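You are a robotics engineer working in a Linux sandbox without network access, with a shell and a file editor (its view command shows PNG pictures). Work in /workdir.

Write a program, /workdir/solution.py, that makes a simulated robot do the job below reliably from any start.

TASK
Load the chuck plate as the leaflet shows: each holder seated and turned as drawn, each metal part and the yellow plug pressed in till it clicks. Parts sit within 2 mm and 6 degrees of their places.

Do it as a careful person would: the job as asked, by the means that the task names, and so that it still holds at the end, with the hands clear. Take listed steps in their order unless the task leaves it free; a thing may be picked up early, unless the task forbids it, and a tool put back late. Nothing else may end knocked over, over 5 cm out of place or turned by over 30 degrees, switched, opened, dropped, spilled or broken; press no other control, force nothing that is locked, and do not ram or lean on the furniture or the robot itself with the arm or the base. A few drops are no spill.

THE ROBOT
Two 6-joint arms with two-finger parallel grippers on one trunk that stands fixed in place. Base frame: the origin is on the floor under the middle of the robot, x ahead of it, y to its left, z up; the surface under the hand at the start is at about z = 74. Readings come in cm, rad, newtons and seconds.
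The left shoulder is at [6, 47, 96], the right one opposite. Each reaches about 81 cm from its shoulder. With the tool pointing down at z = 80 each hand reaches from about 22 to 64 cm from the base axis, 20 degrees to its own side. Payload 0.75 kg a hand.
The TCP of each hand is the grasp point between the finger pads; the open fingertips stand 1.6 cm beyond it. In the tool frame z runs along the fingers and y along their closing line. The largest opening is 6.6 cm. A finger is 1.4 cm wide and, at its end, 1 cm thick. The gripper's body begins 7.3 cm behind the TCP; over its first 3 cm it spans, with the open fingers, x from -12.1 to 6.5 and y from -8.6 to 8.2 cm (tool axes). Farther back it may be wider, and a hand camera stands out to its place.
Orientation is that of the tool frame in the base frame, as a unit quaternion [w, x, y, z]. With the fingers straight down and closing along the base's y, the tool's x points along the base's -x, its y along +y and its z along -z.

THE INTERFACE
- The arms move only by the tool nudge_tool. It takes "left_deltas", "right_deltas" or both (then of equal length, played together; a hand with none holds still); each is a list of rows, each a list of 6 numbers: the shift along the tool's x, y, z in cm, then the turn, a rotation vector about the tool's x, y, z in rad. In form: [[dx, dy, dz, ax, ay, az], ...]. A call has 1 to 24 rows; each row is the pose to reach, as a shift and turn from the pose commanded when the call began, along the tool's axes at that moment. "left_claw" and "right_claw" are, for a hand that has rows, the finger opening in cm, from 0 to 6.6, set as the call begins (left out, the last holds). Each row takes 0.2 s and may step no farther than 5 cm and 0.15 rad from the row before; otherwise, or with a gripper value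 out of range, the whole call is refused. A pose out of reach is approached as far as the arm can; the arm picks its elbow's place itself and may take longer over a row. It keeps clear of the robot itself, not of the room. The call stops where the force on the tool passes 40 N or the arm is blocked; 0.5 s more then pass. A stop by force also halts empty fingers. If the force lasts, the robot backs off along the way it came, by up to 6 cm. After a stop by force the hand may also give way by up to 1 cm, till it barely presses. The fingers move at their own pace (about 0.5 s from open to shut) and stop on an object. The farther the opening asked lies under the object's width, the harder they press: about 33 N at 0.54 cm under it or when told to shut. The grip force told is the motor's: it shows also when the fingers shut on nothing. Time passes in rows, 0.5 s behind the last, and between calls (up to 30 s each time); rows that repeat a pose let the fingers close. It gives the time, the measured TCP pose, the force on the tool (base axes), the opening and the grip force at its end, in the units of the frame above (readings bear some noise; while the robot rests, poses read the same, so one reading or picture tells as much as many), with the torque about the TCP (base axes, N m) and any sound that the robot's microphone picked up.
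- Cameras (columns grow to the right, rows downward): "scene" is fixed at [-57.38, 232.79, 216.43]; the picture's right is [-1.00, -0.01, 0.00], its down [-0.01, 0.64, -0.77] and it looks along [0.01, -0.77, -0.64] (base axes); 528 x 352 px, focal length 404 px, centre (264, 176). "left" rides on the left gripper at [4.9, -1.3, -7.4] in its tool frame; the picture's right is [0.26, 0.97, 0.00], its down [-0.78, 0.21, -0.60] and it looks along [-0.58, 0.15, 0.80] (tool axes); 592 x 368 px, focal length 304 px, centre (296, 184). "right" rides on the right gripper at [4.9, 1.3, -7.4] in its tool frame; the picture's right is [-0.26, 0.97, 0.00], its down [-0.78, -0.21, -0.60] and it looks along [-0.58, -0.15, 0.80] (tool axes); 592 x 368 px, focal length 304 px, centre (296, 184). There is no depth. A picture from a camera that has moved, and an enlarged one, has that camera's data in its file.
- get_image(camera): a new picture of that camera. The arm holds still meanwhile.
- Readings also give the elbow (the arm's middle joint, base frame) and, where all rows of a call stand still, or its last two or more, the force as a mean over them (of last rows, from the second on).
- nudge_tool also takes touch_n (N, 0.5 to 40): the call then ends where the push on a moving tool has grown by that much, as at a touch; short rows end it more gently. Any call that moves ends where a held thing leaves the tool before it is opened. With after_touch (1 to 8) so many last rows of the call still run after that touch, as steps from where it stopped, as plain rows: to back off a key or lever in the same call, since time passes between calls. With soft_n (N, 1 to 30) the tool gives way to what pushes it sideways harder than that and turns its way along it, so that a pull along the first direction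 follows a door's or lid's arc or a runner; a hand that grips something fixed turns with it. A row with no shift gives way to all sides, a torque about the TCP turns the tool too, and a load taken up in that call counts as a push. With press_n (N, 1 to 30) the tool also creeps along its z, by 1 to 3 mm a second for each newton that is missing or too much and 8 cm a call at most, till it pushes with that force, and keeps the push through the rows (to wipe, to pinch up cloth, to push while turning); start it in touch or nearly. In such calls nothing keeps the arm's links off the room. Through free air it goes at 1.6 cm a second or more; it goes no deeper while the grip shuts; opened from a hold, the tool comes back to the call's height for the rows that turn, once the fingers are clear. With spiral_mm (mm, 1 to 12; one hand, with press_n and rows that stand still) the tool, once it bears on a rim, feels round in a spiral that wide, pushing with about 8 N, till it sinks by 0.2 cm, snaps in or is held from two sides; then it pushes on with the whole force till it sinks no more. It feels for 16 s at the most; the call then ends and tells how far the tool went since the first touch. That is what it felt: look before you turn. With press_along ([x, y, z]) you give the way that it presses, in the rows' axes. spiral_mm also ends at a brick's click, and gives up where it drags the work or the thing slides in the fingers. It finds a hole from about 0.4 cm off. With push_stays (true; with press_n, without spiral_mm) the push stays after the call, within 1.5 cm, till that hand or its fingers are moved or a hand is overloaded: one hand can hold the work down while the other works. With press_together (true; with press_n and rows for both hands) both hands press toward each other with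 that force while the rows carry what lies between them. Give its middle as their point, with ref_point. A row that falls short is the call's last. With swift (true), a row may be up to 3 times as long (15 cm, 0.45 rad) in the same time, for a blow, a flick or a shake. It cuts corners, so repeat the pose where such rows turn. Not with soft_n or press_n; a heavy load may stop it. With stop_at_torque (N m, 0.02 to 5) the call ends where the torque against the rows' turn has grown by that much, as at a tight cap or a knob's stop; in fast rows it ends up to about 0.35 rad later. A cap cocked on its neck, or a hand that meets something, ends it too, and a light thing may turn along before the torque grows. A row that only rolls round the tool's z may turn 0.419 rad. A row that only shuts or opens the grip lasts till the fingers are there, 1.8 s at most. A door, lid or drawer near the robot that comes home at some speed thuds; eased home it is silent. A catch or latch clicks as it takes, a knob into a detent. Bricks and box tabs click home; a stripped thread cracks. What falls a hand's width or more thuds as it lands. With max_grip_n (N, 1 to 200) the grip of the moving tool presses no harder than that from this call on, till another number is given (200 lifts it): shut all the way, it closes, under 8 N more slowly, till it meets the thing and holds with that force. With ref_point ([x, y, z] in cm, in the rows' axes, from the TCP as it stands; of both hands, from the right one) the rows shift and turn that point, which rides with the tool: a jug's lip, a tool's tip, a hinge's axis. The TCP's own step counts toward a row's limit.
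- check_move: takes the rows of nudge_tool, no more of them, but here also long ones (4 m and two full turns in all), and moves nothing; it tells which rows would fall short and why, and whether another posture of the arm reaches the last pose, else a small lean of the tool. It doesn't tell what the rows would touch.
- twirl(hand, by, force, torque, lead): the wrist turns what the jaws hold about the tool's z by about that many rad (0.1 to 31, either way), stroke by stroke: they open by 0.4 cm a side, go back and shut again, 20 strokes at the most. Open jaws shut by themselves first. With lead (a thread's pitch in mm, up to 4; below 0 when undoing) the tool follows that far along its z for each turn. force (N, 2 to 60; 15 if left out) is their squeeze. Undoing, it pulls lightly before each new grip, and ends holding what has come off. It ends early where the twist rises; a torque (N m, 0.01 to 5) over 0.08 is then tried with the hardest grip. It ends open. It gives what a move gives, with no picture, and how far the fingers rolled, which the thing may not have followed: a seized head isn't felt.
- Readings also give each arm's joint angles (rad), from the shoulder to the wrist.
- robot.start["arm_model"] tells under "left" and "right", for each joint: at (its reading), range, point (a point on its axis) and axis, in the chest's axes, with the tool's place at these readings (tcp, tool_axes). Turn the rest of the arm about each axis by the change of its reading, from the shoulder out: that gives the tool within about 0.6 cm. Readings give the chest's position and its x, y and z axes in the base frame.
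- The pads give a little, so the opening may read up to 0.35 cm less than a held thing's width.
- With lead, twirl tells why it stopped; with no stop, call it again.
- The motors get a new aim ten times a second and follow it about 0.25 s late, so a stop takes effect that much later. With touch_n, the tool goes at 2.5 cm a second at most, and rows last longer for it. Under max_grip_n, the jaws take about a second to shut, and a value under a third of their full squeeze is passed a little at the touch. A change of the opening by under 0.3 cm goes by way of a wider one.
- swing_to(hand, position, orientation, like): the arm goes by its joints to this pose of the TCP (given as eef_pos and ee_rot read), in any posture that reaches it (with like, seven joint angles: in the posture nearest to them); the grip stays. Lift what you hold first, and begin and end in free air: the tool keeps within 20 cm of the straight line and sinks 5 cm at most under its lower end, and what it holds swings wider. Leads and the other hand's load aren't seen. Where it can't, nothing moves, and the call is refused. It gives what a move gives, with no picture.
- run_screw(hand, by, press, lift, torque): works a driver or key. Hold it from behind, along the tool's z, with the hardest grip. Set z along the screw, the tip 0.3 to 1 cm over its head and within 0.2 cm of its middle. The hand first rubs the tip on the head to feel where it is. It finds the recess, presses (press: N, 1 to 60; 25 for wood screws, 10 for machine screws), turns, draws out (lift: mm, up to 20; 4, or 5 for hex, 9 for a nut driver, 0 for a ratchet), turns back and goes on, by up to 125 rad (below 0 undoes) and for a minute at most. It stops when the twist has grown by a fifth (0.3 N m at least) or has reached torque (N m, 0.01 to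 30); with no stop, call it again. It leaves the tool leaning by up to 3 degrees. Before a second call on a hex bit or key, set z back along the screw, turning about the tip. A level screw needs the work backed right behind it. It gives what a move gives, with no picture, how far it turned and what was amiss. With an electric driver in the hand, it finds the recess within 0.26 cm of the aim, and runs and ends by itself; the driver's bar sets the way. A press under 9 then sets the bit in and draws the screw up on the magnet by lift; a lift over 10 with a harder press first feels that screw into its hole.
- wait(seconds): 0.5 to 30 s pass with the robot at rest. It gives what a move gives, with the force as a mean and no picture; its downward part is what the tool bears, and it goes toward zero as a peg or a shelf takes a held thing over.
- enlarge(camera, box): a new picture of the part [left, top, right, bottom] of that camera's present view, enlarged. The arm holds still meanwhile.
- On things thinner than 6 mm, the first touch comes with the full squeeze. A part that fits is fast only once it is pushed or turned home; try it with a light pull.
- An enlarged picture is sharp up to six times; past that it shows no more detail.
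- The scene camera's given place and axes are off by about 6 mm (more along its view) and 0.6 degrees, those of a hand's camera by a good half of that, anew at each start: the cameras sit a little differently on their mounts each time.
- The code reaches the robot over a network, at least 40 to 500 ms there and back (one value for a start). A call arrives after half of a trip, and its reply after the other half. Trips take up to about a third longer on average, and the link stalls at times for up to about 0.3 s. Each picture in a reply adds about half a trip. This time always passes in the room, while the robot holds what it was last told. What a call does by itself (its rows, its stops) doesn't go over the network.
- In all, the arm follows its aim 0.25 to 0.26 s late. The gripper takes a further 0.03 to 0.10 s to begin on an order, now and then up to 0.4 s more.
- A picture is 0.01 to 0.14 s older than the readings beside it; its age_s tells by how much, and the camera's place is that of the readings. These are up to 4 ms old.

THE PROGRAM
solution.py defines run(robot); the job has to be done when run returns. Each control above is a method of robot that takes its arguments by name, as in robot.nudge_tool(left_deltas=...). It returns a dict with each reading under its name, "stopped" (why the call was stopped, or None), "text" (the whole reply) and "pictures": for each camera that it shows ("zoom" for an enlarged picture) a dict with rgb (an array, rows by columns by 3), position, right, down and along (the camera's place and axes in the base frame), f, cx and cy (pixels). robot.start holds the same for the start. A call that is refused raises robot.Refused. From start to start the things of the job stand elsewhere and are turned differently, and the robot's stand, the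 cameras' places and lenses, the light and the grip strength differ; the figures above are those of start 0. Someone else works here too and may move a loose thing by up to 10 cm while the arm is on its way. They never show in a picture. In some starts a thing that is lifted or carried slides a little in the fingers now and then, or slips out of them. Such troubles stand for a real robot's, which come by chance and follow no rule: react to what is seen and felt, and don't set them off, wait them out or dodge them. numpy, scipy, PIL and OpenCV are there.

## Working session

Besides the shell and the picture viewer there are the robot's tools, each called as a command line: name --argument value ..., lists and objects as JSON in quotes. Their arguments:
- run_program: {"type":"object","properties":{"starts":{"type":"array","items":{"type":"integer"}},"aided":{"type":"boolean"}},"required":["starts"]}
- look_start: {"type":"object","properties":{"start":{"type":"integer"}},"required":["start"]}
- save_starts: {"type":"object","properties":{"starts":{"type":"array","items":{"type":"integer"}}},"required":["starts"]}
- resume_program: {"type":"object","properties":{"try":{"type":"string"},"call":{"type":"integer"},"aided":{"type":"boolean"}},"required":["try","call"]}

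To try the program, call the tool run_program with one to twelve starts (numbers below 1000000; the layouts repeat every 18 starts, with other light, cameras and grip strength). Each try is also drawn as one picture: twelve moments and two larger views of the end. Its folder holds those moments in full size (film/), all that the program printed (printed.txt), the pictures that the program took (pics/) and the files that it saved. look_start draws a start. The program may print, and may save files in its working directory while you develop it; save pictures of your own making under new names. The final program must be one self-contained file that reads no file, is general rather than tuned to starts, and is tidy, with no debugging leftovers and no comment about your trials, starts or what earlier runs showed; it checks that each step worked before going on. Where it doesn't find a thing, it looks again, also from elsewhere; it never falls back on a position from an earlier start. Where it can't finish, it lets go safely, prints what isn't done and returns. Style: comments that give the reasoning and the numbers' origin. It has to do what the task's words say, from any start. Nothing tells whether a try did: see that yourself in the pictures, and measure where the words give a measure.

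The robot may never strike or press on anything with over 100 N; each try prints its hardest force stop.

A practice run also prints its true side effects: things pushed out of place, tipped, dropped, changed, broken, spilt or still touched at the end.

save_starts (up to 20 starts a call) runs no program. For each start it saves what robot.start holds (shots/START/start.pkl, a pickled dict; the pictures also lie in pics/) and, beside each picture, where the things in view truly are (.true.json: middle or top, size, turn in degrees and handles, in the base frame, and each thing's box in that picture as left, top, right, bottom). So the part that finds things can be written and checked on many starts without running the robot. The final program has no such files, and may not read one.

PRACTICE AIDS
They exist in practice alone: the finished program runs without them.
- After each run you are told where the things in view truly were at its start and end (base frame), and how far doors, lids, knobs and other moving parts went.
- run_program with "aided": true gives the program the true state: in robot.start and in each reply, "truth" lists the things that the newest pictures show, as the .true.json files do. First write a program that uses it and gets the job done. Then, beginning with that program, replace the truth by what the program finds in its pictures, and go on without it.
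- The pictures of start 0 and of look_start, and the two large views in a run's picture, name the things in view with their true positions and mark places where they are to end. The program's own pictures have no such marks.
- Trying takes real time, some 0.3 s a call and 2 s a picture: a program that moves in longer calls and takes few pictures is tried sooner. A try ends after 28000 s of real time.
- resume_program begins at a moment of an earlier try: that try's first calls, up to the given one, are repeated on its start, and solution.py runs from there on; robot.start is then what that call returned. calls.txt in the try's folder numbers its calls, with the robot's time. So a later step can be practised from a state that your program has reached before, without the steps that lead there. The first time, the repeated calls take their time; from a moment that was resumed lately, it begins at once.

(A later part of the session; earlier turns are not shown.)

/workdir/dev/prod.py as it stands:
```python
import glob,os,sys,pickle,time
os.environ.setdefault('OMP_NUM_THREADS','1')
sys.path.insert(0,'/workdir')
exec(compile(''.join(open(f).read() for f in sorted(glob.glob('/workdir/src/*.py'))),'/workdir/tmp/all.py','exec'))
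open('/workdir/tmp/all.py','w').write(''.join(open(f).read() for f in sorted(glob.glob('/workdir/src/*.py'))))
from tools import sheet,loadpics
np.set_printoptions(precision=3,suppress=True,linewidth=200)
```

```bash
cd /workdir && cat src/g_plan.py; cat dev/log.py dev/p1.py dev/ed.py
```

```text
# ----------------------------------------------------------------------------------------------
# Planning.  One grasp has to suit both the place where a thing is taken and that where it is put.
# If none does, because the thing lies on its side or on the other arm's half of the table, it is
# set down on the way and gripped anew.
# ----------------------------------------------------------------------------------------------

BACK_OFF, LIFT = 6.0, 6.0   # the open hand comes and goes along its fingers, a load straight up
LEG = 4.0                   # the cost of one leg; a lean of 40 degrees costs 1
BARRED = 12.0               # the cost of a grasp that has no room at all

Leg = collections.namedtuple('Leg', 'arm grasp width site last')


def opening_for(width):
    return np.minimum(OPEN, width + 2.2)


def stopovers(kind, standing):
    """Poses on the board in which a thing could be set down, and what speaks against each."""
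    obstacles, (left, right), (near, far) = screens_of(standing), BOARD_Y, BOARD_X
    spots = grid(np.arange(near + 3, far - 2, 3), np.arange(left + 3, right - 2, 3), [0])
    spots = spots[gaps(spots[:, None] + np.outer([3.1, 4.5, 7], EZ), obstacles) > 2.9]
    # A holder would topple off its spigot, so it lies down, or goes into the rack or a chuck.
    spins = yaws(360, 30 if kind is PLUG else 20)
    turns = np.vstack([spins @ about(axis, np.pi / 2) for axis in (EX, EY) if kind is not PLUG]
                      + [spins] * (kind is not HOLDER))
    rises = -(kind.shape.corners @ turns[:, 2].T).min(0)
    sites = pose(spots[:, None] + np.outer(rises, EZ), turns).reshape(-1, 4, 4)
    points = carry(sites, kind.skin[::3])
    on_board = ((points[..., :2] > [near, left]) & (points[..., :2] < [far, right])).all((1, 2))
    points[..., 2] = np.maximum(points[..., 2], 1.55)           # the board itself is no obstacle
    sites = sites[on_board & (gaps(points, obstacles, 1.5) >= 1.5)]
    if kind is not HOLDER:
        return sites, np.full(len(sites), 0.5)
    holes = np.vstack([pose(hole + 0.56 * EZ, spins) for hole in RACK_HOLES]
                      + [pose(top + SEATS[HOLDER] * EZ, yaws(360, 90)) for top in CHUCKS.values()])
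    holes = holes[gaps(carry(holes, kind.skin), obstacles[1:]) > 1.0]
    return np.vstack([sites, holes]), np.r_[np.full(len(sites), 0.5), np.zeros(len(holes))]


class Plan:
    """The cheapest way to bring a thing to one of the goals: its `cost`, and its `legs`.

    A table holds the cost of each grasp of each arm at each site: the start, the goals, the
    stopovers.  It begins with reach and lean alone; the slow test for clearance is added to the
    most promising entries until the best way passes through none but tested ones.
    """

    def __init__(self, cell, thing, goals, banned=(), direct=False):
        self.arms, self.thing, self.kind, self.banned = cell.arms, thing, thing.kind, banned
        self.obstacles = [cell.obstacles(arm, [thing], with_other_arm=False) for arm in cell.arms]
        self.sites, self.ends = np.array([thing.pose, *goals]), 1 + len(goals)
        self.risks, self.known = np.zeros(self.ends), {}
        # A goal is barred while another thing is in it or over it.
        loose = screens_of(cell.standing([thing, cell.board]))
        for height in (0, 3, 6):
            self.risks[1:][gaps(carry(raised(goals, height), self.kind.skin), loose) < -0.25] = np.inf
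        self.grasps, self.widths = self.kind.grasps, self.kind.widths
        self.drawbacks = 0.3 * (self.widths > 5.5)              # the open hand is barely wider
        self.carrier = cell.carrier(thing)
        if self.carrier:
            self.add(inverse(self.carrier.in_hand)[None], [self.carrier.gripped], [0])
        self.solve()
        if self.cost > 2.5 * LEG and not direct:
            if not self.carrier and self.easiest_start() > 0.75 * LEG:
                for number, face in itertools.product((0, 1), self.kind.faces):
                    self.add(*self.makeshifts(number, *face))
            sites, risks = stopovers(self.kind, cell.standing([thing]))
            self.sites, self.risks = np.vstack([self.sites, sites]), np.r_[self.risks, risks]
            self.solve()

    def add(self, grasps, widths, drawbacks):
        self.grasps = np.vstack([self.grasps, grasps])
        self.widths, self.drawbacks = np.r_[self.widths, widths], np.r_[self.drawbacks, drawbacks]

    def strain(self, arm, tools, lifting=True):
        """The cost of a tool's poses for their lean, and for the arm's limits of reach and strength."""
        postures = arm.posture_for(tools)
        spare, costs = arm.leeway(postures), np.full(len(tools), np.inf)
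        within, weight = spare > 0, self.kind.weight
        postures, lean = postures[within], np.arccos(np.clip(-tools[within, 2, 2], -1, 1))
        excess = burden(postures, weight) - arm.strength
        heavy = np.clip(1 + excess / 0.04, 0, 1)
        # What is too heavy for the shoulder has to be raised by the elbow, which needs bend to
        # spare, and be folded in by the wrist, which has to relieve the shoulder enough.
        folded = postures * [1, 1, 1, 0, 0, 1] + [0, 0, -0.15, 0.8, JOINTS_HIGH[4], 0]
        lift = (heavy * (0.5 + 3 * np.exp((0.7 - postures[:, 2]) / 0.1))
                + 60 * (burden(folded, weight) - arm.strength + 0.01).clip(0))
        costs[within] = ((lean / (40 * DEG)) ** 2 + 2 * np.exp(-spare[within] / 0.12) + 0.5 * heavy
                         + 10 * excess.clip(0) + np.broadcast_to(lifting, len(tools))[within] * lift)
        return costs

    def crowding(self, number, tools, widths, at_goal=False, quick=False):
        """The cost of an arm's grasps for what is near the hand as it comes, grips and lifts."""
        arm, obstacles = self.arms[number], self.obstacles[number]
        stations = [tools, drawn_back(tools, 0.5 * BACK_OFF)] + ([] if quick else [
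            drawn_back(tools, 0.25 * BACK_OFF), drawn_back(tools, BACK_OFF), raised(tools, LIFT / 2)])
        postures = arm.posture_for(np.stack(stations, 1))
        usable = (arm.leeway(postures).min(1) > -0.05) & (np.ptp(postures, axis=1).max(1) < 0.9)
        for other, T in self.banned:
            usable &= (other is not arm) | (norm(step_between(tools, T) * [1, 1, 1, 3, 3, 3]) > 1.5)
        costs = np.full(len(tools), np.inf)
        loose = [obstacle for obstacle in obstacles if obstacle[0] in LOOSE_SOLIDS]
        for width in np.unique(widths[usable]):
            some = usable & (widths == width)
            fingers, rest = arm.skin(postures[some], opening_for(width))
            # The fingers may come within millimetres of what is fixed, or what they fit a part to.
            costs[some] = sum(BARRED * np.exp(-gaps(points, near).min(1) / scale) for points, near, scale in (
                (rest, obstacles, 0.55), (fingers, [] if at_goal else loose, 0.28), (fingers, obstacles, 0.11)))
        return costs

    def easiest_start(self):
        least = np.inf
        for column in np.argsort(self.costs[0])[:40]:
            self.test(np.array([0]), np.array([column]))
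            least = min(least, self.costs[0, column])
        return least

    def makeshifts(self, number, axis, width, low, high):
        """Grasps for a thing that is hard to get at: anywhere on a pair of faces, and up to 15
        degrees askew.  They are sampled ever more narrowly round the best samples so far.
        """
        arm, thing = self.arms[number], self.thing
        # The pads' place on the faces, the skew, the lean about the closing line, and the side.
        samples, scales = RANDOM.uniform(-1, 1, (6000, 7)), np.array([3, 3, 3, 3, 3, 1, 0])
        for spread in (0.12, 0.08, 0.04, 0.02, 0):
            places = low + (high - low) * (samples[:, :3] + 1) / 2
            skews = np.insert(15 * DEG * samples[:, 3:5] / norm(samples[:, 3:5]).clip(1)[:, None], 1, 0, 1)
            axes = (turn(np.cross(EY, axis) * np.pi / 2) @ about(EZ, np.pi * (samples[:, 6] > 0))
                    @ about(EY, 1.1 * np.pi * samples[:, 5]) @ turn(skews))
            grasps = drawn_back(pose(places, axes), PAD)
            # Weight that hangs beside the pads' line may swivel the thing.
            arms_length = norm(np.cross(places - thing.kind.centre, axis))
            drawbacks = 1.5 + (norm(skews) / (12 * DEG)) ** 2 + (thing.kind.weight * arms_length / 10) ** 2
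            tools = thing.pose @ grasps
            costs = self.strain(arm, tools) + drawbacks + 1000 * (tools[:, 2, 2] > 0)
            some = np.argsort(costs)[:250]
            some = some[costs[some] < 1000]
            if not len(some):
                break
            hand = np.vstack([PALM_SKIN] + [carry(T, FINGER_SKIN) for T in finger_frames(opening_for(width))])
            drawbacks[some] += BARRED * np.exp(-gaps(carry(grasps[some], hand), [(thing.shape.solids, pose())]) / 0.12)
            costs = (self.strain(arm, tools[some]) + drawbacks[some]
                     + self.crowding(number, tools[some], np.full(len(some), width), quick=True))
            some = some[np.argsort(costs)[:20]]
            samples = np.vstack([samples[some], samples[RANDOM.choice(some, 300)]
                                 + RANDOM.normal(0, spread, (300, 7)) * scales]).clip(-1, 1)
        return grasps[some[:8]], np.full(len(some[:8]), width), drawbacks[some[:8]]

    def test(self, sites, columns):
        """Adds their crowding to entries of the table.  Like poses of the tool are tested once."""
        fresh = ~self.tested[sites, columns] & np.isfinite(self.costs[sites, columns])
        self.tested[sites, columns] = True
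        numbers, grasps = np.divmod(columns, len(self.grasps))
        for number, at_goal in itertools.product((0, 1), (False, True)):
            some = fresh & (numbers == number) & (((sites > 0) & (sites < self.ends)) == at_goal)
            tools, widths = self.sites[sites[some]] @ self.grasps[grasps[some]], self.widths[grasps[some]]
            keys = [(number, width, *T.round(2).flat) for T, width in zip(tools, widths)]
            new = list({key: k for k, key in enumerate(keys) if key not in self.known}.values())
            if new:
                costs = self.crowding(number, tools[new], widths[new], at_goal)
                self.known.update(zip([keys[k] for k in new], np.where(costs < BARRED, costs, np.inf)))
            self.costs[sites[some], columns[some]] += [self.known[key] for key in keys]

    def tabulate(self):
        """A row for each site; the columns are the grasps of one arm, then those of the other."""
        tools, count = self.sites[:, None] @ self.grasps, len(self.grasps)
        # Ruling out at once what would put the palm through the table saves most of the work.
        floor = (self.kind.shape.corners @ self.sites[:, 2, :3].T).min(0) + self.sites[:, 2, 3]
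        lowest = (tools[..., 2, :] @ np.c_[np.vstack(PALM), np.ones(8 * len(PALM))].T).min(-1)
        usable = (tools[..., 2, 2] < 0) & (lowest > np.minimum(floor, 0)[:, None] - 0.2)
        if not self.carrier:                    # a makeshift is no grasp to fit a thing with
            usable[1:self.ends, len(self.kind.grasps):] = False
        costs = np.full((2, *usable.shape), np.inf, np.float32)
        rows = np.nonzero(usable)[0]
        for arm, table in zip(self.arms, costs):
            table[usable] = self.strain(arm, tools[usable], (rows == 0) | (rows >= self.ends))
        costs += self.risks[:, None] + self.drawbacks
        self.costs, self.tested = np.hstack(costs), np.zeros((len(self.sites), 2 * count), bool)
        if self.carrier:
            self.costs[0], self.tested[0] = np.inf, True
            self.costs[0, (1 + self.arms.index(self.carrier)) * count - 1] = 0

    def solve(self):
        self.tabulate()
        self.cost, self.legs, rows = np.inf, [], np.arange(len(self.sites))
        for batch in range(40, 2000, 20):
            # The least costs from the start to each site and grasp, and from each to a goal.
            to_site = np.where(rows == 0, 0, np.inf).astype(np.float32)
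            from_site = np.where((rows > 0) & (rows < self.ends), 0, np.inf).astype(np.float32)
            for _ in range(4):
                to_grasp = (to_site[:, None] + self.costs).min(0) + LEG
                from_grasp = (from_site[:, None] + self.costs).min(0) + LEG
                to_site = np.minimum(to_site, (to_grasp + self.costs).min(1))
                from_site = np.minimum(from_site, (from_grasp + self.costs).min(1))
            if np.isinf(from_site[0]):
                return
            site, legs, entries = 0, [], []
            while from_site[site] > 0:
                column = (from_grasp + self.costs[site]).argmin()
                entries.append((site, column))
                site = (from_site + self.costs[:, column]).argmin()
                entries.append((site, column))
                number, k = divmod(column, len(self.grasps))
                legs.append(Leg(self.arms[number], self.grasps[k], self.widths[k], self.sites[site],
                                site < self.ends))
            if all(self.tested[entry] for entry in entries):
                self.cost, self.legs = from_site[0], legs
                return
            through = self.costs + np.minimum(to_site[:, None] + from_grasp, from_site[:, None] + to_grasp)
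            through[self.tested] = np.inf
            through[:self.ends] -= LEG              # a flaw at an end rules out most ways at once
            through[tuple(zip(*entries))] -= 100
            self.test(*np.divmod(np.argsort(through, None)[:batch], through.shape[1]))


LOOSE_SOLIDS = [kind.shape.solids for kind in KINDS]


import pickle, time, os
LOG=[]; MOVES=[]; FLOG=open('trace.txt','w',buffering=1); CLOCK=[0]
np.set_printoptions(precision=2,suppress=True,linewidth=200)
def fmt(a):
    if isinstance(a,np.ndarray) and a.shape==(6,): return '[%.2f %.2f %.2f|%.1f %.1f %.1f]'%(*a[:3],*(a[3:]/DEG))
    if isinstance(a,(float,np.floating)): return '%.2f'%a
    return str(a)
def NOTE(*a): print('#%d'%len(LOG),*map(fmt,a),file=FLOG)
def MOVED(arm,wanted,ways,force,push,reply):
    MOVES.append(dict(n=len(LOG),side=arm.side,q=arm.q,wanted=wanted,ways=ways,force=force[-1],push=push,cmd=arm.command,load=arm.load and arm.load.kind.name,stop=reply['stopped'],F=reply[arm.side+'_contact_force'],doubt=arm.command_doubt))
    NOTE('   mv',arm.side[0],len(wanted),'t%.0f'%reply['clock'],'q',arm.q[[1,2,4]],'off',step_between(arm.tool_at(arm.aim),arm.tool),'F',(about(EZ,-arm.q[0])@reply[arm.side+'_contact_force']).round(0),'b%.2f'%burden(arm.q,arm.weight),'w',arm.opening,'' if push is None else push)
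class Tap:
    """wraps the robot, logging everything"""
    def __init__(s,robot,start=None): s.r=robot; s.start=start or robot.start; s.Refused=robot.Refused
    def __getattr__(s,name):
        f=getattr(s.r,name)
        def g(**k):
            r=f(**k); LOG.append(name); s.last=r
            if name=='nudge_tool':
                other=[l for l in r['text'].split('\n') if not l.startswith(('left_','right_','chest','clock','left joints','right joints','stops so far'))]
                if other: NOTE('  TEXT',' '.join(other)[:400])
            return r
        return g
def dump(extra=None): pickle.dump((MOVES,extra),open('moves.pkl','wb'))
def SAW(tag,shot,bodies):
    for n,p in enumerate(shot.pictures):
        im=np.ascontiguousarray((255*(p.rgb[:,:,::-1]/255.)**0.8).astype(np.uint8)); keep=shot.fingers; shot.fingers=keep[:2]
        for b,c in zip(bodies,itertools.cycle([(0,0,255),(0,255,0),(255,0,255),(255,255,0),(0,255,255),(255,128,0)])):
            some=shot.edges(b,screens_of([o for o in bodies if o is not b]))
            for u,v in p.project(carry(inverse(shot.pose)@b.pose,b.shape.points[some])):
                if 0<=u<im.shape[1]-1 and 0<=v<im.shape[0]-1: im[int(v+.5),int(u+.5)]=c
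        shot.fingers=keep; cv2.imwrite('v%03d_%s%d.jpg'%(len(LOG),tag,n),cv2.rotate(im,cv2.ROTATE_180),[cv2.IMWRITE_JPEG_QUALITY,92])
def descr(p):
    th=p.thing; at=th.pose; out=[]
    for a,G,w,to,last in p.legs:
        l=[np.arccos(-(T@G)[2,2])/DEG for T in (at,to)]; q=[a.posture_for(T@G) for T in (at,to)]; b=[burden(x,th.kind.weight) for x in q]; at=to
        mk='' if (np.abs(th.kind.grasps-G).max((1,2))<1e-6).any() else ' MK%s'%drawn_back(G,-PAD)[:3,3].round(1)
        out.append('%s%.1f%s %.0f>%.0f b%.2f>%.2f e%.2f>%.2f@%.0f,%.0f%s'%(a.side[0],w,mk,*l,*b,q[0][2],q[1][2],*to[:2,3],'' if last else 'U' if to[2,2]>.9 else 'L'))
    return '%s %.1f [%s]'%(th.kind.name[-4:],p.cost,'; '.join(out))
def PLANNED(p): NOTE('PLAN',descr(p))
def CHECKPOINT(job):
    NOTE('CHECKPOINT','cpu %.0f'%time.process_time()); cell=job.cell; ix=lambda b:None if b is None else cell.things.index(b); G=sum(STEPS,[])
    pickle.dump(dict(start=cell.robot.start,calls=len(LOG),arms=[({k:v for k,v in a.__dict__.items() if k not in('robot','load')},ix(a.load)) for a in cell.arms],leaflet=cell.leaflet and cell.leaflet.pose,things=[(b.kind.name,b.pose) for b in cell.things],fitted={G.index(k):ix(b) for k,b in job.fitted.items()}),open(f'cp_{len(LOG)}.pkl','wb'))
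def restore(robot,path):
    D=pickle.load(open(path,'rb')); job=Job(Tap(robot,D['start'])); cell=job.cell; KN={k.name:k for k in KINDS}; LOG.extend([None]*D['calls']); G=sum(STEPS,[])
    cell.things=[Body(KN[n].shape,p,KN[n]) for n,p in D['things']]; cell.leaflet=Body(leaflet_shape(),D['leaflet']); cell.surveyed=True
    for a,(d,l) in zip(cell.arms,D['arms']): a.__dict__.update(d); a.load=None if l is None else cell.things[l]
    job.fitted={G[k]:cell.things[i] for k,i in D['fitted'].items()}
    return job
_print=print
def print(*a,**k):
    _print(*a,**k)
    if 'file' not in k: _print('#%d PRINT'%len(LOG),*a,file=FLOG)
RESUME=None
_run=run
def run(robot):
    try:
        if not RESUME: return _run(Tap(robot))
        job=restore(robot,RESUME); job.cell.find_board=lambda:None; ts=job.take_stock
        job.take_stock=lambda shots=():None if shots else ts()
        job.work(); job.finish()
    finally: dump(); NOTE('END cpu %.0f'%time.process_time())
exec(open('dev/prod.py').read()); exec(open('dev/data.py').read())
KN={k.name:k for k in KINDS}; _s=open('dev/log.py').read(); exec(_s[_s.index('def descr'):_s.index('def PLANNED')])
def mkjob(k):
    L,X=pickle.load(open(f'/workdir/runs/{RUNS.get(k,"010")}_start{k}/log.pkl','rb'))
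    class R: start=X['start']
    job=Job(R); cell=job.cell; F,Lp,P=pickle.load(open(f'tmp/found{k}.pkl','rb'))
    for a,(g,e,s) in zip(cell.arms,X['arms']): a.guess,a.errors,a.spread=g,e,s; a.q=PARKED.copy()
    cell.leaflet=Body(leaflet_shape(),Lp); cell.things=[Body(KN[n].shape,p,KN[n]) for n,p in F]; cell.surveyed=True
    for b in cell.things:
        if b.kind is SLIT_BLOCK and k in(0,2,4,9,15): b.pose=b.pose@pose(axes=about(EX,np.pi))
    return job
def mkcell(k): return mkjob(k).cell
def setq(a,q): a.q=q-a.joint_errors(q,a.errors); a.q=q-a.joint_errors(a.q,a.errors)
def simulate(job,routes=True):
    cell=job.cell; out=[]
    for n in range(20):
        p=job.next_plan()
        if not p: break
        a,G,w,site,last=p.legs[0]; th=p.thing; msg=descr(p)
        if routes:
          try:
            setq(cell.other(a),PARKED); a.opening=opening_for(w); cell.route(a,a.posture_for(drawn_back(th.pose@G,BACK_OFF)))
            a.load,a.opening,a.held=th,w,inverse(a.eye)@inverse(G); path=a.posture_for(raised(th.pose@G,np.linspace(0,LIFT,12)))
            if burden(path[0],a.weight)>a.strength: path=shoulder_spared(path)
            setq(a,path[-1]); t=time.time(); legs=cell.route(a,a.posture_for(raised(site,mouth_of(th.kind,site)+2.8)@G))
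            if len(legs)>3 or time.time()-t>3: msg+=' R%d/%.0fs/room%.1f'%(len(legs),time.time()-t,cell.room(a,np.vstack(legs)).min())
          except Stuck as e: msg+=' NOROUTE(%s)'%('loaded' if a.load else 'empty')
          a.load=None; setq(a,a.posture_for(drawn_back(site@G,BACK_OFF))); 
        th.pose=site; job.fitted.update({g:th for g in p.goals if last and g.holds(th)})
        if p.cost>7 or 'R' in msg: out.append(msg)
    return len(job.fitted),out
if __name__=='__main__':
  for k in map(int,sys.argv[1:]):
    job=mkjob(k); t=time.time(); n,out=simulate(job)
    print(k,'done',n,'t%.0f'%(time.time()-t),'\n    '.join(['']+out),flush=True)
def sub(path,old,new,count=1):
    s=open(path).read(); assert old in s,(path,old[:60]); open(path,'w').write(s.replace(old,new,count))
def between(path,a,b,new):
    s=open(path).read(); i=s.index(a); j=s.index(b,i) if b else len(s); open(path,'w').write(s[:i]+new+s[j:])
```

```bash
cd /workdir && cat src/b_shapes.py
```

```text
# ----------------------------------------------------------------------------------------------
# Shapes.  The kit's sizes were measured in enlarged pictures, with the plate (37 x 11.6 cm) as
# the scale.  Where the things stand is found anew in every run.
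# ----------------------------------------------------------------------------------------------

def box(x, y, z):
    """Corners of a box.  Each side is a pair (from, to), or a half width."""
    spans = [(-s, s) if np.isscalar(s) else s for s in (x, y, z)]
    return np.array(list(itertools.product(*spans)), float)


def ring(radius, z, count=24):
    angle = np.arange(count) * 2 * np.pi / count
    return np.c_[radius * np.cos(angle), radius * np.sin(angle), np.full(count, float(z))]


def octagon(x, y, cut, heights):
    """Corners of an upright block with half widths x and y whose corners are cut off."""
    return np.vstack([box(x, y - cut, heights), box(x - cut, y, heights)])


def half_turned(points):
    return [points, points * [-1, -1, 1]]


def quarter_turned(points):
    return [points @ about(EZ, k * np.pi / 2) for k in range(4)]


def creases(corners):
    """The edges of a convex solid: their ends, and the normals of the faces that meet there."""
    hull = ConvexHull(corners)
    for k, neighbours in enumerate(hull.neighbors):
        for m in neighbours[neighbours > k]:
            one, other = hull.equations[[k, m], :3]
            if one @ other < 0.9999:
                yield *corners[np.intersect1d(hull.simplices[k], hull.simplices[m])], one, other


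def skin(corner_sets, spacing):
    """Points along the edges and across the faces of convex solids, for tests of clearance."""
    points = []
    for corners in corner_sets:
        for triangle in corners[ConvexHull(corners).simplices]:
            n = int(norm(triangle - np.roll(triangle, 1, 0)).max() / spacing * 3) + 1
            shares = [(i, j, n - i - j) for i in range(n + 1) for j in range(n + 1 - i)]
            points.append(np.array(shares) @ triangle / n)
    points = np.vstack(points)
    # Of all points in one cell of a grid, the one farthest from the middle stands out most.
    points = points[np.argsort(-norm(points - points.mean(0)))]
    kept = np.unique(np.floor(points / spacing), axis=0, return_index=True)[1]
    return np.unique(np.vstack([points[kept], *corner_sets]), axis=0)


class Solids:
    """Convex solids, each held as the planes that bound it."""

    def __init__(self, corner_sets):
        self.corners = [np.asarray(c, float) for c in corner_sets]
        self.planes = [np.unique(ConvexHull(c).equations.round(5), axis=0).astype(np.float32)
                       for c in self.corners]
        self.low = np.array([c.min(0) for c in self.corners])
        self.high = np.array([c.max(0) for c in self.corners])

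    def entry(self, eye, points, swell=-0.03):
        """At what share of the way from the eye to each point a solid is met; 1 if none is.

        The solids are shrunk a little unless told otherwise, so that none hides its own edges.
        """
        rays = (points - eye).astype(np.float32)
        middles, radii = (self.low + self.high) / 2 - eye, norm(self.high - self.low) / 2 + swell
        near = (middles ** 2).sum(1) - np.maximum(unit(rays) @ middles.T, 0) ** 2 < radii ** 2
        share = np.ones(len(points), np.float32)
        for k in np.nonzero(near.any(0))[0]:
            some, planes = np.nonzero(near[:, k])[0], self.planes[k]
            slope = planes[:, :3] @ rays[some].T + 1e-9
            cut = (swell - planes[:, :3] @ eye - planes[:, 3])[:, None] / slope
            enter = np.where(slope < 0, cut, 0).max(0, initial=0)
            leave = np.where(slope > 0, cut, 1).min(0, initial=1)
            share[some] = np.minimum(share[some], np.where(enter < leave, enter, 1))
        return share

    def gaps(self, points, within):
        """Each point's distance from the solids (a lower bound; below 0 inside), up to `within`."""
        flat = np.ascontiguousarray(points.reshape(-1, 3).T, np.float32)
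        gaps = np.full(flat.shape[1], within, np.float32)

        def inside(among, low, high):
            return np.nonzero(((among > low[:, None] - within)
                               & (among < high[:, None] + within)).all(0))[0]

        near = inside(flat, self.low.min(0), self.high.max(0))
        flat = flat[:, near]
        for planes, low, high in zip(self.planes, self.low, self.high) if len(near) else ():
            some = inside(flat, low, high)
            gaps[near[some]] = np.minimum(gaps[near[some]],
                                          (planes[:, :3] @ flat[:, some] + planes[:, 3:]).max(0))
        return gaps.reshape(points.shape[:-1])


class Shape:
    """The edges that a thing shows in a picture, and the solids that hide what lies behind it.

    Each edge point keeps its direction and the normals of the two faces that meet there.  An
    edge between two facets of a round body shows only as the body's outline.
    """

    def __init__(self, spacing):
        self.spacing = spacing
        self.rows, self.pieces, self.sketches = [], [], {}

    def edge(self, a, b, one, other, piece=-1):
        length = norm(b - a)
        count = max(1, round(min(length / self.spacing, 12 + length / 0.8)))
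        for share in (np.arange(count) + 0.5) / count:
            self.rows.append(np.r_[a + share * (b - a), (b - a) / length, one, other,
                                   length / count, piece])

    def mark(self, loop, normal):
        """An outline drawn on a face, such as a screw's head or the rim of a hole."""
        for a, b in zip(loop, np.roll(loop, 1, axis=0)):
            self.edge(a, b, normal, normal)

    def disc(self, middle, normal, radius, count):
        across = unit(np.cross(normal, [0.3, 0.5, 0.7]))
        axes = np.c_[across, np.cross(normal, across), normal]
        # The polygon's sides are sampled in their middles, which are to lie on the circle.
        self.mark(ring(radius / np.cos(np.pi / count), 0, count) @ axes.T + middle, normal)

    def solid(self, corners):
        for a, b, one, other in creases(corners):
            self.edge(a, b, one, other, len(self.pieces))
        self.pieces.append(corners)

    def lathe(self, *profile):
        """A convex round piece about the z axis, from pairs of radius and height."""
        self.solid(np.vstack([ring(radius, z) for radius, z in profile]))

    def finish(self):
        self.solids, rows = Solids(self.pieces), np.array(self.rows)
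        for k, planes in enumerate(self.solids.planes):
            # No edge shows inside another piece, nor where two pieces join in one flat face.
            heights = rows[:, :3] @ planes[:, :3].T + planes[:, 3]
            flush = np.maximum(rows[:, 6:9] @ planes[:, :3].T, rows[:, 9:12] @ planes[:, :3].T)
            seam = ((heights > -0.01) & (flush > 0.999)).any(1) & (heights.max(1) < 0.01)
            rows = rows[~(seam | (heights.max(1) < -0.01)) | np.isin(rows[:, 13], (k, -1))]
        self.points, self.tangents, self.one, self.other = np.split(rows[:, :12], 4, axis=1)
        self.lengths = rows[:, 12]
        self.outline_only = ((self.one * self.other).sum(1) > 0.9) & (rows[:, 13] >= 0)
        self.corners = np.vstack(self.pieces)
        return self

    def showing(self, eye):
        """The numbers of the edge points that the thing itself does not hide from the eye."""
        rays = eye - self.points
        one, other = (rays * self.one).sum(1) > 0, (rays * self.other).sum(1) > 0
        some = np.nonzero(np.where(self.outline_only, one != other, one | other))[0]
        return some[self.solids.entry(eye, self.points[some]) >= 1]

    def sketch(self, eyes, count):
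        """For each eye, a count of evenly spread edge points that show, and the length each
        stands for.  Searches ask often, so they are kept, in steps of about ten degrees.
        """
        keys = [(count, *way) for way in np.round(unit(eyes) * 6).tolist()]
        for key in set(keys) - self.sketches.keys():
            way = unit(np.array(key[1:]) + 0.01)
            some = self.showing(way * norm(eyes[0]))
            lengths = np.cumsum(self.lengths[some] * norm(np.cross(self.tangents[some], way)))
            picked = np.searchsorted(lengths, (np.arange(count) + 0.5) / count * lengths[-1])
            self.sketches[key] = some[picked], lengths[-1] / count
        return map(np.array, zip(*map(self.sketches.get, keys)))


# All poses are kept in the board's frame: its origin lies on the board under the plate's middle,
# x points away from the orange strip, y from chuck 4 to chuck 1, and z up.
BOARD_X, BOARD_Y, TABLE_Z = (-8.7, 21.3), (-32.0, 28.0), -1.0
CHUCKS = {number: np.array([0.8, 22.5 - 9.0 * number, 5.2]) for number in (1, 2, 3, 4)}
RACK_HOLES = [np.array([15.8, y, 4.8]) for y in (4.5, 13.5, 22.5)]
STAND_HOLE = np.array([0.3, -27.0, 2.2])
BORES = np.array([*CHUCKS.values(), *RACK_HOLES, STAND_HOLE])


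def board_shape():
    """Rounded edges are drawn along the middle of the rounding, up to 0.5 mm inside the faces."""
    shape = Shape(0.35)
    shape.solid(box(BOARD_X, BOARD_Y, (TABLE_Z, 0)))
    shape.solid(octagon(5.78, 18.48, 0.55, (0, 1.56)))                          # plate
    shape.mark(box((-5.42, -3.21), 17.5, (1.6, 1.6))[[0, 2, 6, 4]], EZ)         # orange strip
    prism = np.vstack([box((1.87, 2.79), 0.244, (0, 0.28)), box((1.87, 2.79), 0.1, (0, 0.556))])
    for top in CHUCKS.values():
        shape.solid(octagon(3.47, 3.47, 0.46, (-3.64, -0.01)) + top)
        shape.disc(top, EZ, 1.09, 20)
        shape.disc(top - 0.02 * EZ, EZ, 0.99, 20)
        for corners, screw in zip(quarter_turned(prism), quarter_turned(np.array([2.9, 1.35, 0]))):
            shape.solid(corners + top)
            shape.disc(screw + top, EZ, 0.23, 8)
    shape.solid(box((12.83, 18.77), (0.53, 26.47), (0, 4.75)))                  # rack
    shape.solid(box((-2.17, 2.77), (-29.47, -24.53), (0, 2.15)))                # the plug's stand
    for hole in RACK_HOLES + [STAND_HOLE]:
        shape.disc(hole - 0.04 * EZ, EZ, 1.05, 16)
    return shape.finish()


def leaflet_shape():
    """An A3 board that leans back; the origin lies under the middle of its lower edge."""
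    shape = Shape(1.0)
    shape.solid(np.vstack([box((0, 0.4), 21, (0, 0)), box((13.4, 13.8), 21, (26.5, 26.5))]))
    return shape.finish()


# The loose things have their origin in the middle of their outer box and z up as they are fitted.
# Their x is the way across the holder's slot, y the way along it.

def holder_shape():
    shape = Shape(0.22)
    shape.solid(box(2.48, 2.48, (0.12, 2.6)))
    for jaw, cheek in zip(half_turned(box((1.33, 2.48), 2.48, (2.6, 4.98))),
                          half_turned(box(2.0, (2.48, 2.8), (1.24, 3.76)))):
        shape.solid(jaw)
        shape.solid(cheek)
    for side in (-1, 1):
        shape.edge(*box((2.48 * side,) * 2, 2.48, (2.6, 2.6))[[0, 2]], side * EX, side * EX)
        for other in (-1, 1):
            for radius in (0.375, 0.19):                                        # brass rings
                shape.disc(np.array([2.53 * side, 1.3 * other, 3.95]), side * EX, radius, 10)
            shape.disc(np.array([1.2 * other, 2.83 * side, 1.93]), side * EY, 0.28, 8)
    for feet in (box((1.72, 2.48), (1.72, 2.48), (-0.56, 0.12)),
                 box((1.86, 2.48), (0.31, 0.95), (-0.42, 0.12)),
                 box((1.86, 2.48), (-0.95, -0.31), (-0.42, 0.12))):
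        for foot in quarter_turned(feet):
            shape.solid(foot)
    shape.lathe((0.79, 0.12), (0.79, -1.86))                                    # spigot
    shape.lathe((0.51, -1.86), (0.51, -2.65))
    shape.lathe((0.85, -2.65), (0.85, -3.2), (0.41, -4.08))
    shape.lathe((0.41, -4.08), (0.6, -4.65), (0.46, -5.0))
    return shape.finish()


PART_X, PART_Y = 1.275, 2.45                                  # half sizes, the same for all three
SLIT_PITCH = 0.885                                            # of the rows in the block's upper half


def slit_block_shape():
    shape = Shape(0.22)
    shape.solid(box(PART_X, PART_Y, 5.1))
    return shape.finish()


def comb_shape():
    shape = Shape(0.22)
    shape.solid(box(PART_X, PART_Y, (-3.3, 1.3)))
    for y in np.linspace(-1, 1, 4) * (PART_Y - 0.35):
        shape.solid(box(PART_X, (y - 0.35, y + 0.35), (1.3, 3.3)))
    return shape.finish()


def punch_shape():
    shape = Shape(0.22)
    shape.solid(box(PART_X, PART_Y, (-3.8, 0.98)))
    shape.solid(box(PART_X, 0.8, (0.98, 1.85)))
    shape.solid(np.vstack([box(PART_X, 0.8, (1.85, 1.85)), box(PART_X, 1.6, (3.8, 3.8))]))
    return shape.finish()


def plug_shape():
    shape = Shape(0.22)
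    shape.lathe((1.11, 0), (1.11, 1.9), (1.01, 2.0))
    shape.lathe((1.51, -0.32), (1.51, 0))
    shape.lathe((0.89, -2.0), (0.89, -0.32))
    return shape.finish()


def yellow(colour):
    red, green, blue = colour
    return 0.95 * green < red < 1.6 * green and blue < 0.68 * green


def grey(colour):
    return np.ptp(colour) < 10 + 0.3 * max(colour)


def black(colour):
    return grey(colour) and max(colour) < 70


PAD = 0.9                   # the middle of the finger pads lies this far beyond the TCP


def faces(axis, width, *spans):
    """A pair of opposite faces, and the box in which the middle between the pads may lie."""
    corners = box(*spans)
    return axis, width, corners.min(0), corners.max(0)


def part_faces(low, high):
    """The pads keep 0.6 cm from the edges."""
    spans = PART_X - 0.6, PART_Y - 0.6, (low + 0.6, high - 0.6)
    return [faces(EX, 2 * PART_X, 0, *spans[1:]), faces(EY, 2 * PART_Y, spans[0], 0, spans[2])]


class Kind:
    """A kind of loose thing, and the regular grasps on it: poses of the tool in the thing's frame.

    The pads meet on the thing's axis at `height`: near the centre of its mass, yet so high that
    the fingertips stay clear of whatever it is fitted into.  They close across the upright ones of
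    its `faces`, and the fingers may lean about their closing line.
    """

    def __init__(self, name, count, shape, coloured, weight, centre, height, faces):
        self.name, self.count, self.shape, self.coloured = name, count, shape, coloured
        self.weight, self.centre, self.faces = weight, centre * EZ, faces      # the weight in N
        self.skin, self.foot = skin(shape.pieces, 1.0), -shape.corners[:, 2].min()
        sides = [(np.arctan2(axis[1], axis[0]) + half * np.pi, width)
                 for axis, width, low, high in faces for half in (0.5, 1.5)
                 if axis[2] == 0 and low[2] <= height <= high[2]]
        (spins, widths), leans = np.transpose(sides), np.arange(-160, 161, 10) * DEG
        axes = about(EZ, spins)[:, None] @ about(EY, np.pi + leans)
        self.grasps = drawn_back(pose(height * EZ, axes.reshape(-1, 3, 3)), PAD)
        self.widths = np.repeat(widths, len(leans))


HOLDER = Kind('holder', 3, holder_shape(), grey, 3.3, 2.0, 2.2, [
    faces(EX, 4.96, 0, 1.8, (0.7, 4.3)), faces(EY, 5.6, 1.4, 0, (1.8, 3.2)),
    *[faces(EZ, 5.45, (x, x), 2.0, (2.25, 2.25)) for x in (-1.95, 1.95)],       # jaw and feet
    *[faces(axis, 1.58, 0, 0, (-1.6, -1.2)) for axis in ring(1, 0, 8)[:4]]])    # spigot
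SLIT_BLOCK = Kind('slit block', 1, slit_block_shape(), grey, 3.4, 0, 0.8, part_faces(-5.1, 5.1))
COMB = Kind('brass comb', 1, comb_shape(), yellow, 6.1, -0.35, 0.6, part_faces(-3.3, 2.6))
PUNCH = Kind('dovetail punch', 1, punch_shape(), black, 5.8, -0.4, 0.1, part_faces(-3.8, 0.98))
PLUG = Kind('plug', 1, plug_shape(), yellow, 0.2, 0, 1.5, [
    faces(axis, 2.22, 0, 0, (1.0, 1.6)) for axis in ring(1, 0, 12)[:6]])
KINDS = PLUG, COMB, PUNCH, HOLDER, SLIT_BLOCK       # those easiest to tell come first
SEATS = {HOLDER: 0.6, PLUG: 0.32}                   # their origins' heights over a bore's rim
SLOT_FLOOR, SLOT_RIM = 2.6, 4.98


def in_holder(kind, holder_pose):
    return holder_pose @ pose((SLOT_FLOOR + kind.foot) * EZ)


class Body:
    """A shape at a pose."""

    def __init__(self, shape, at, kind=None):
        self.shape, self.pose, self.kind = shape, at, kind
```

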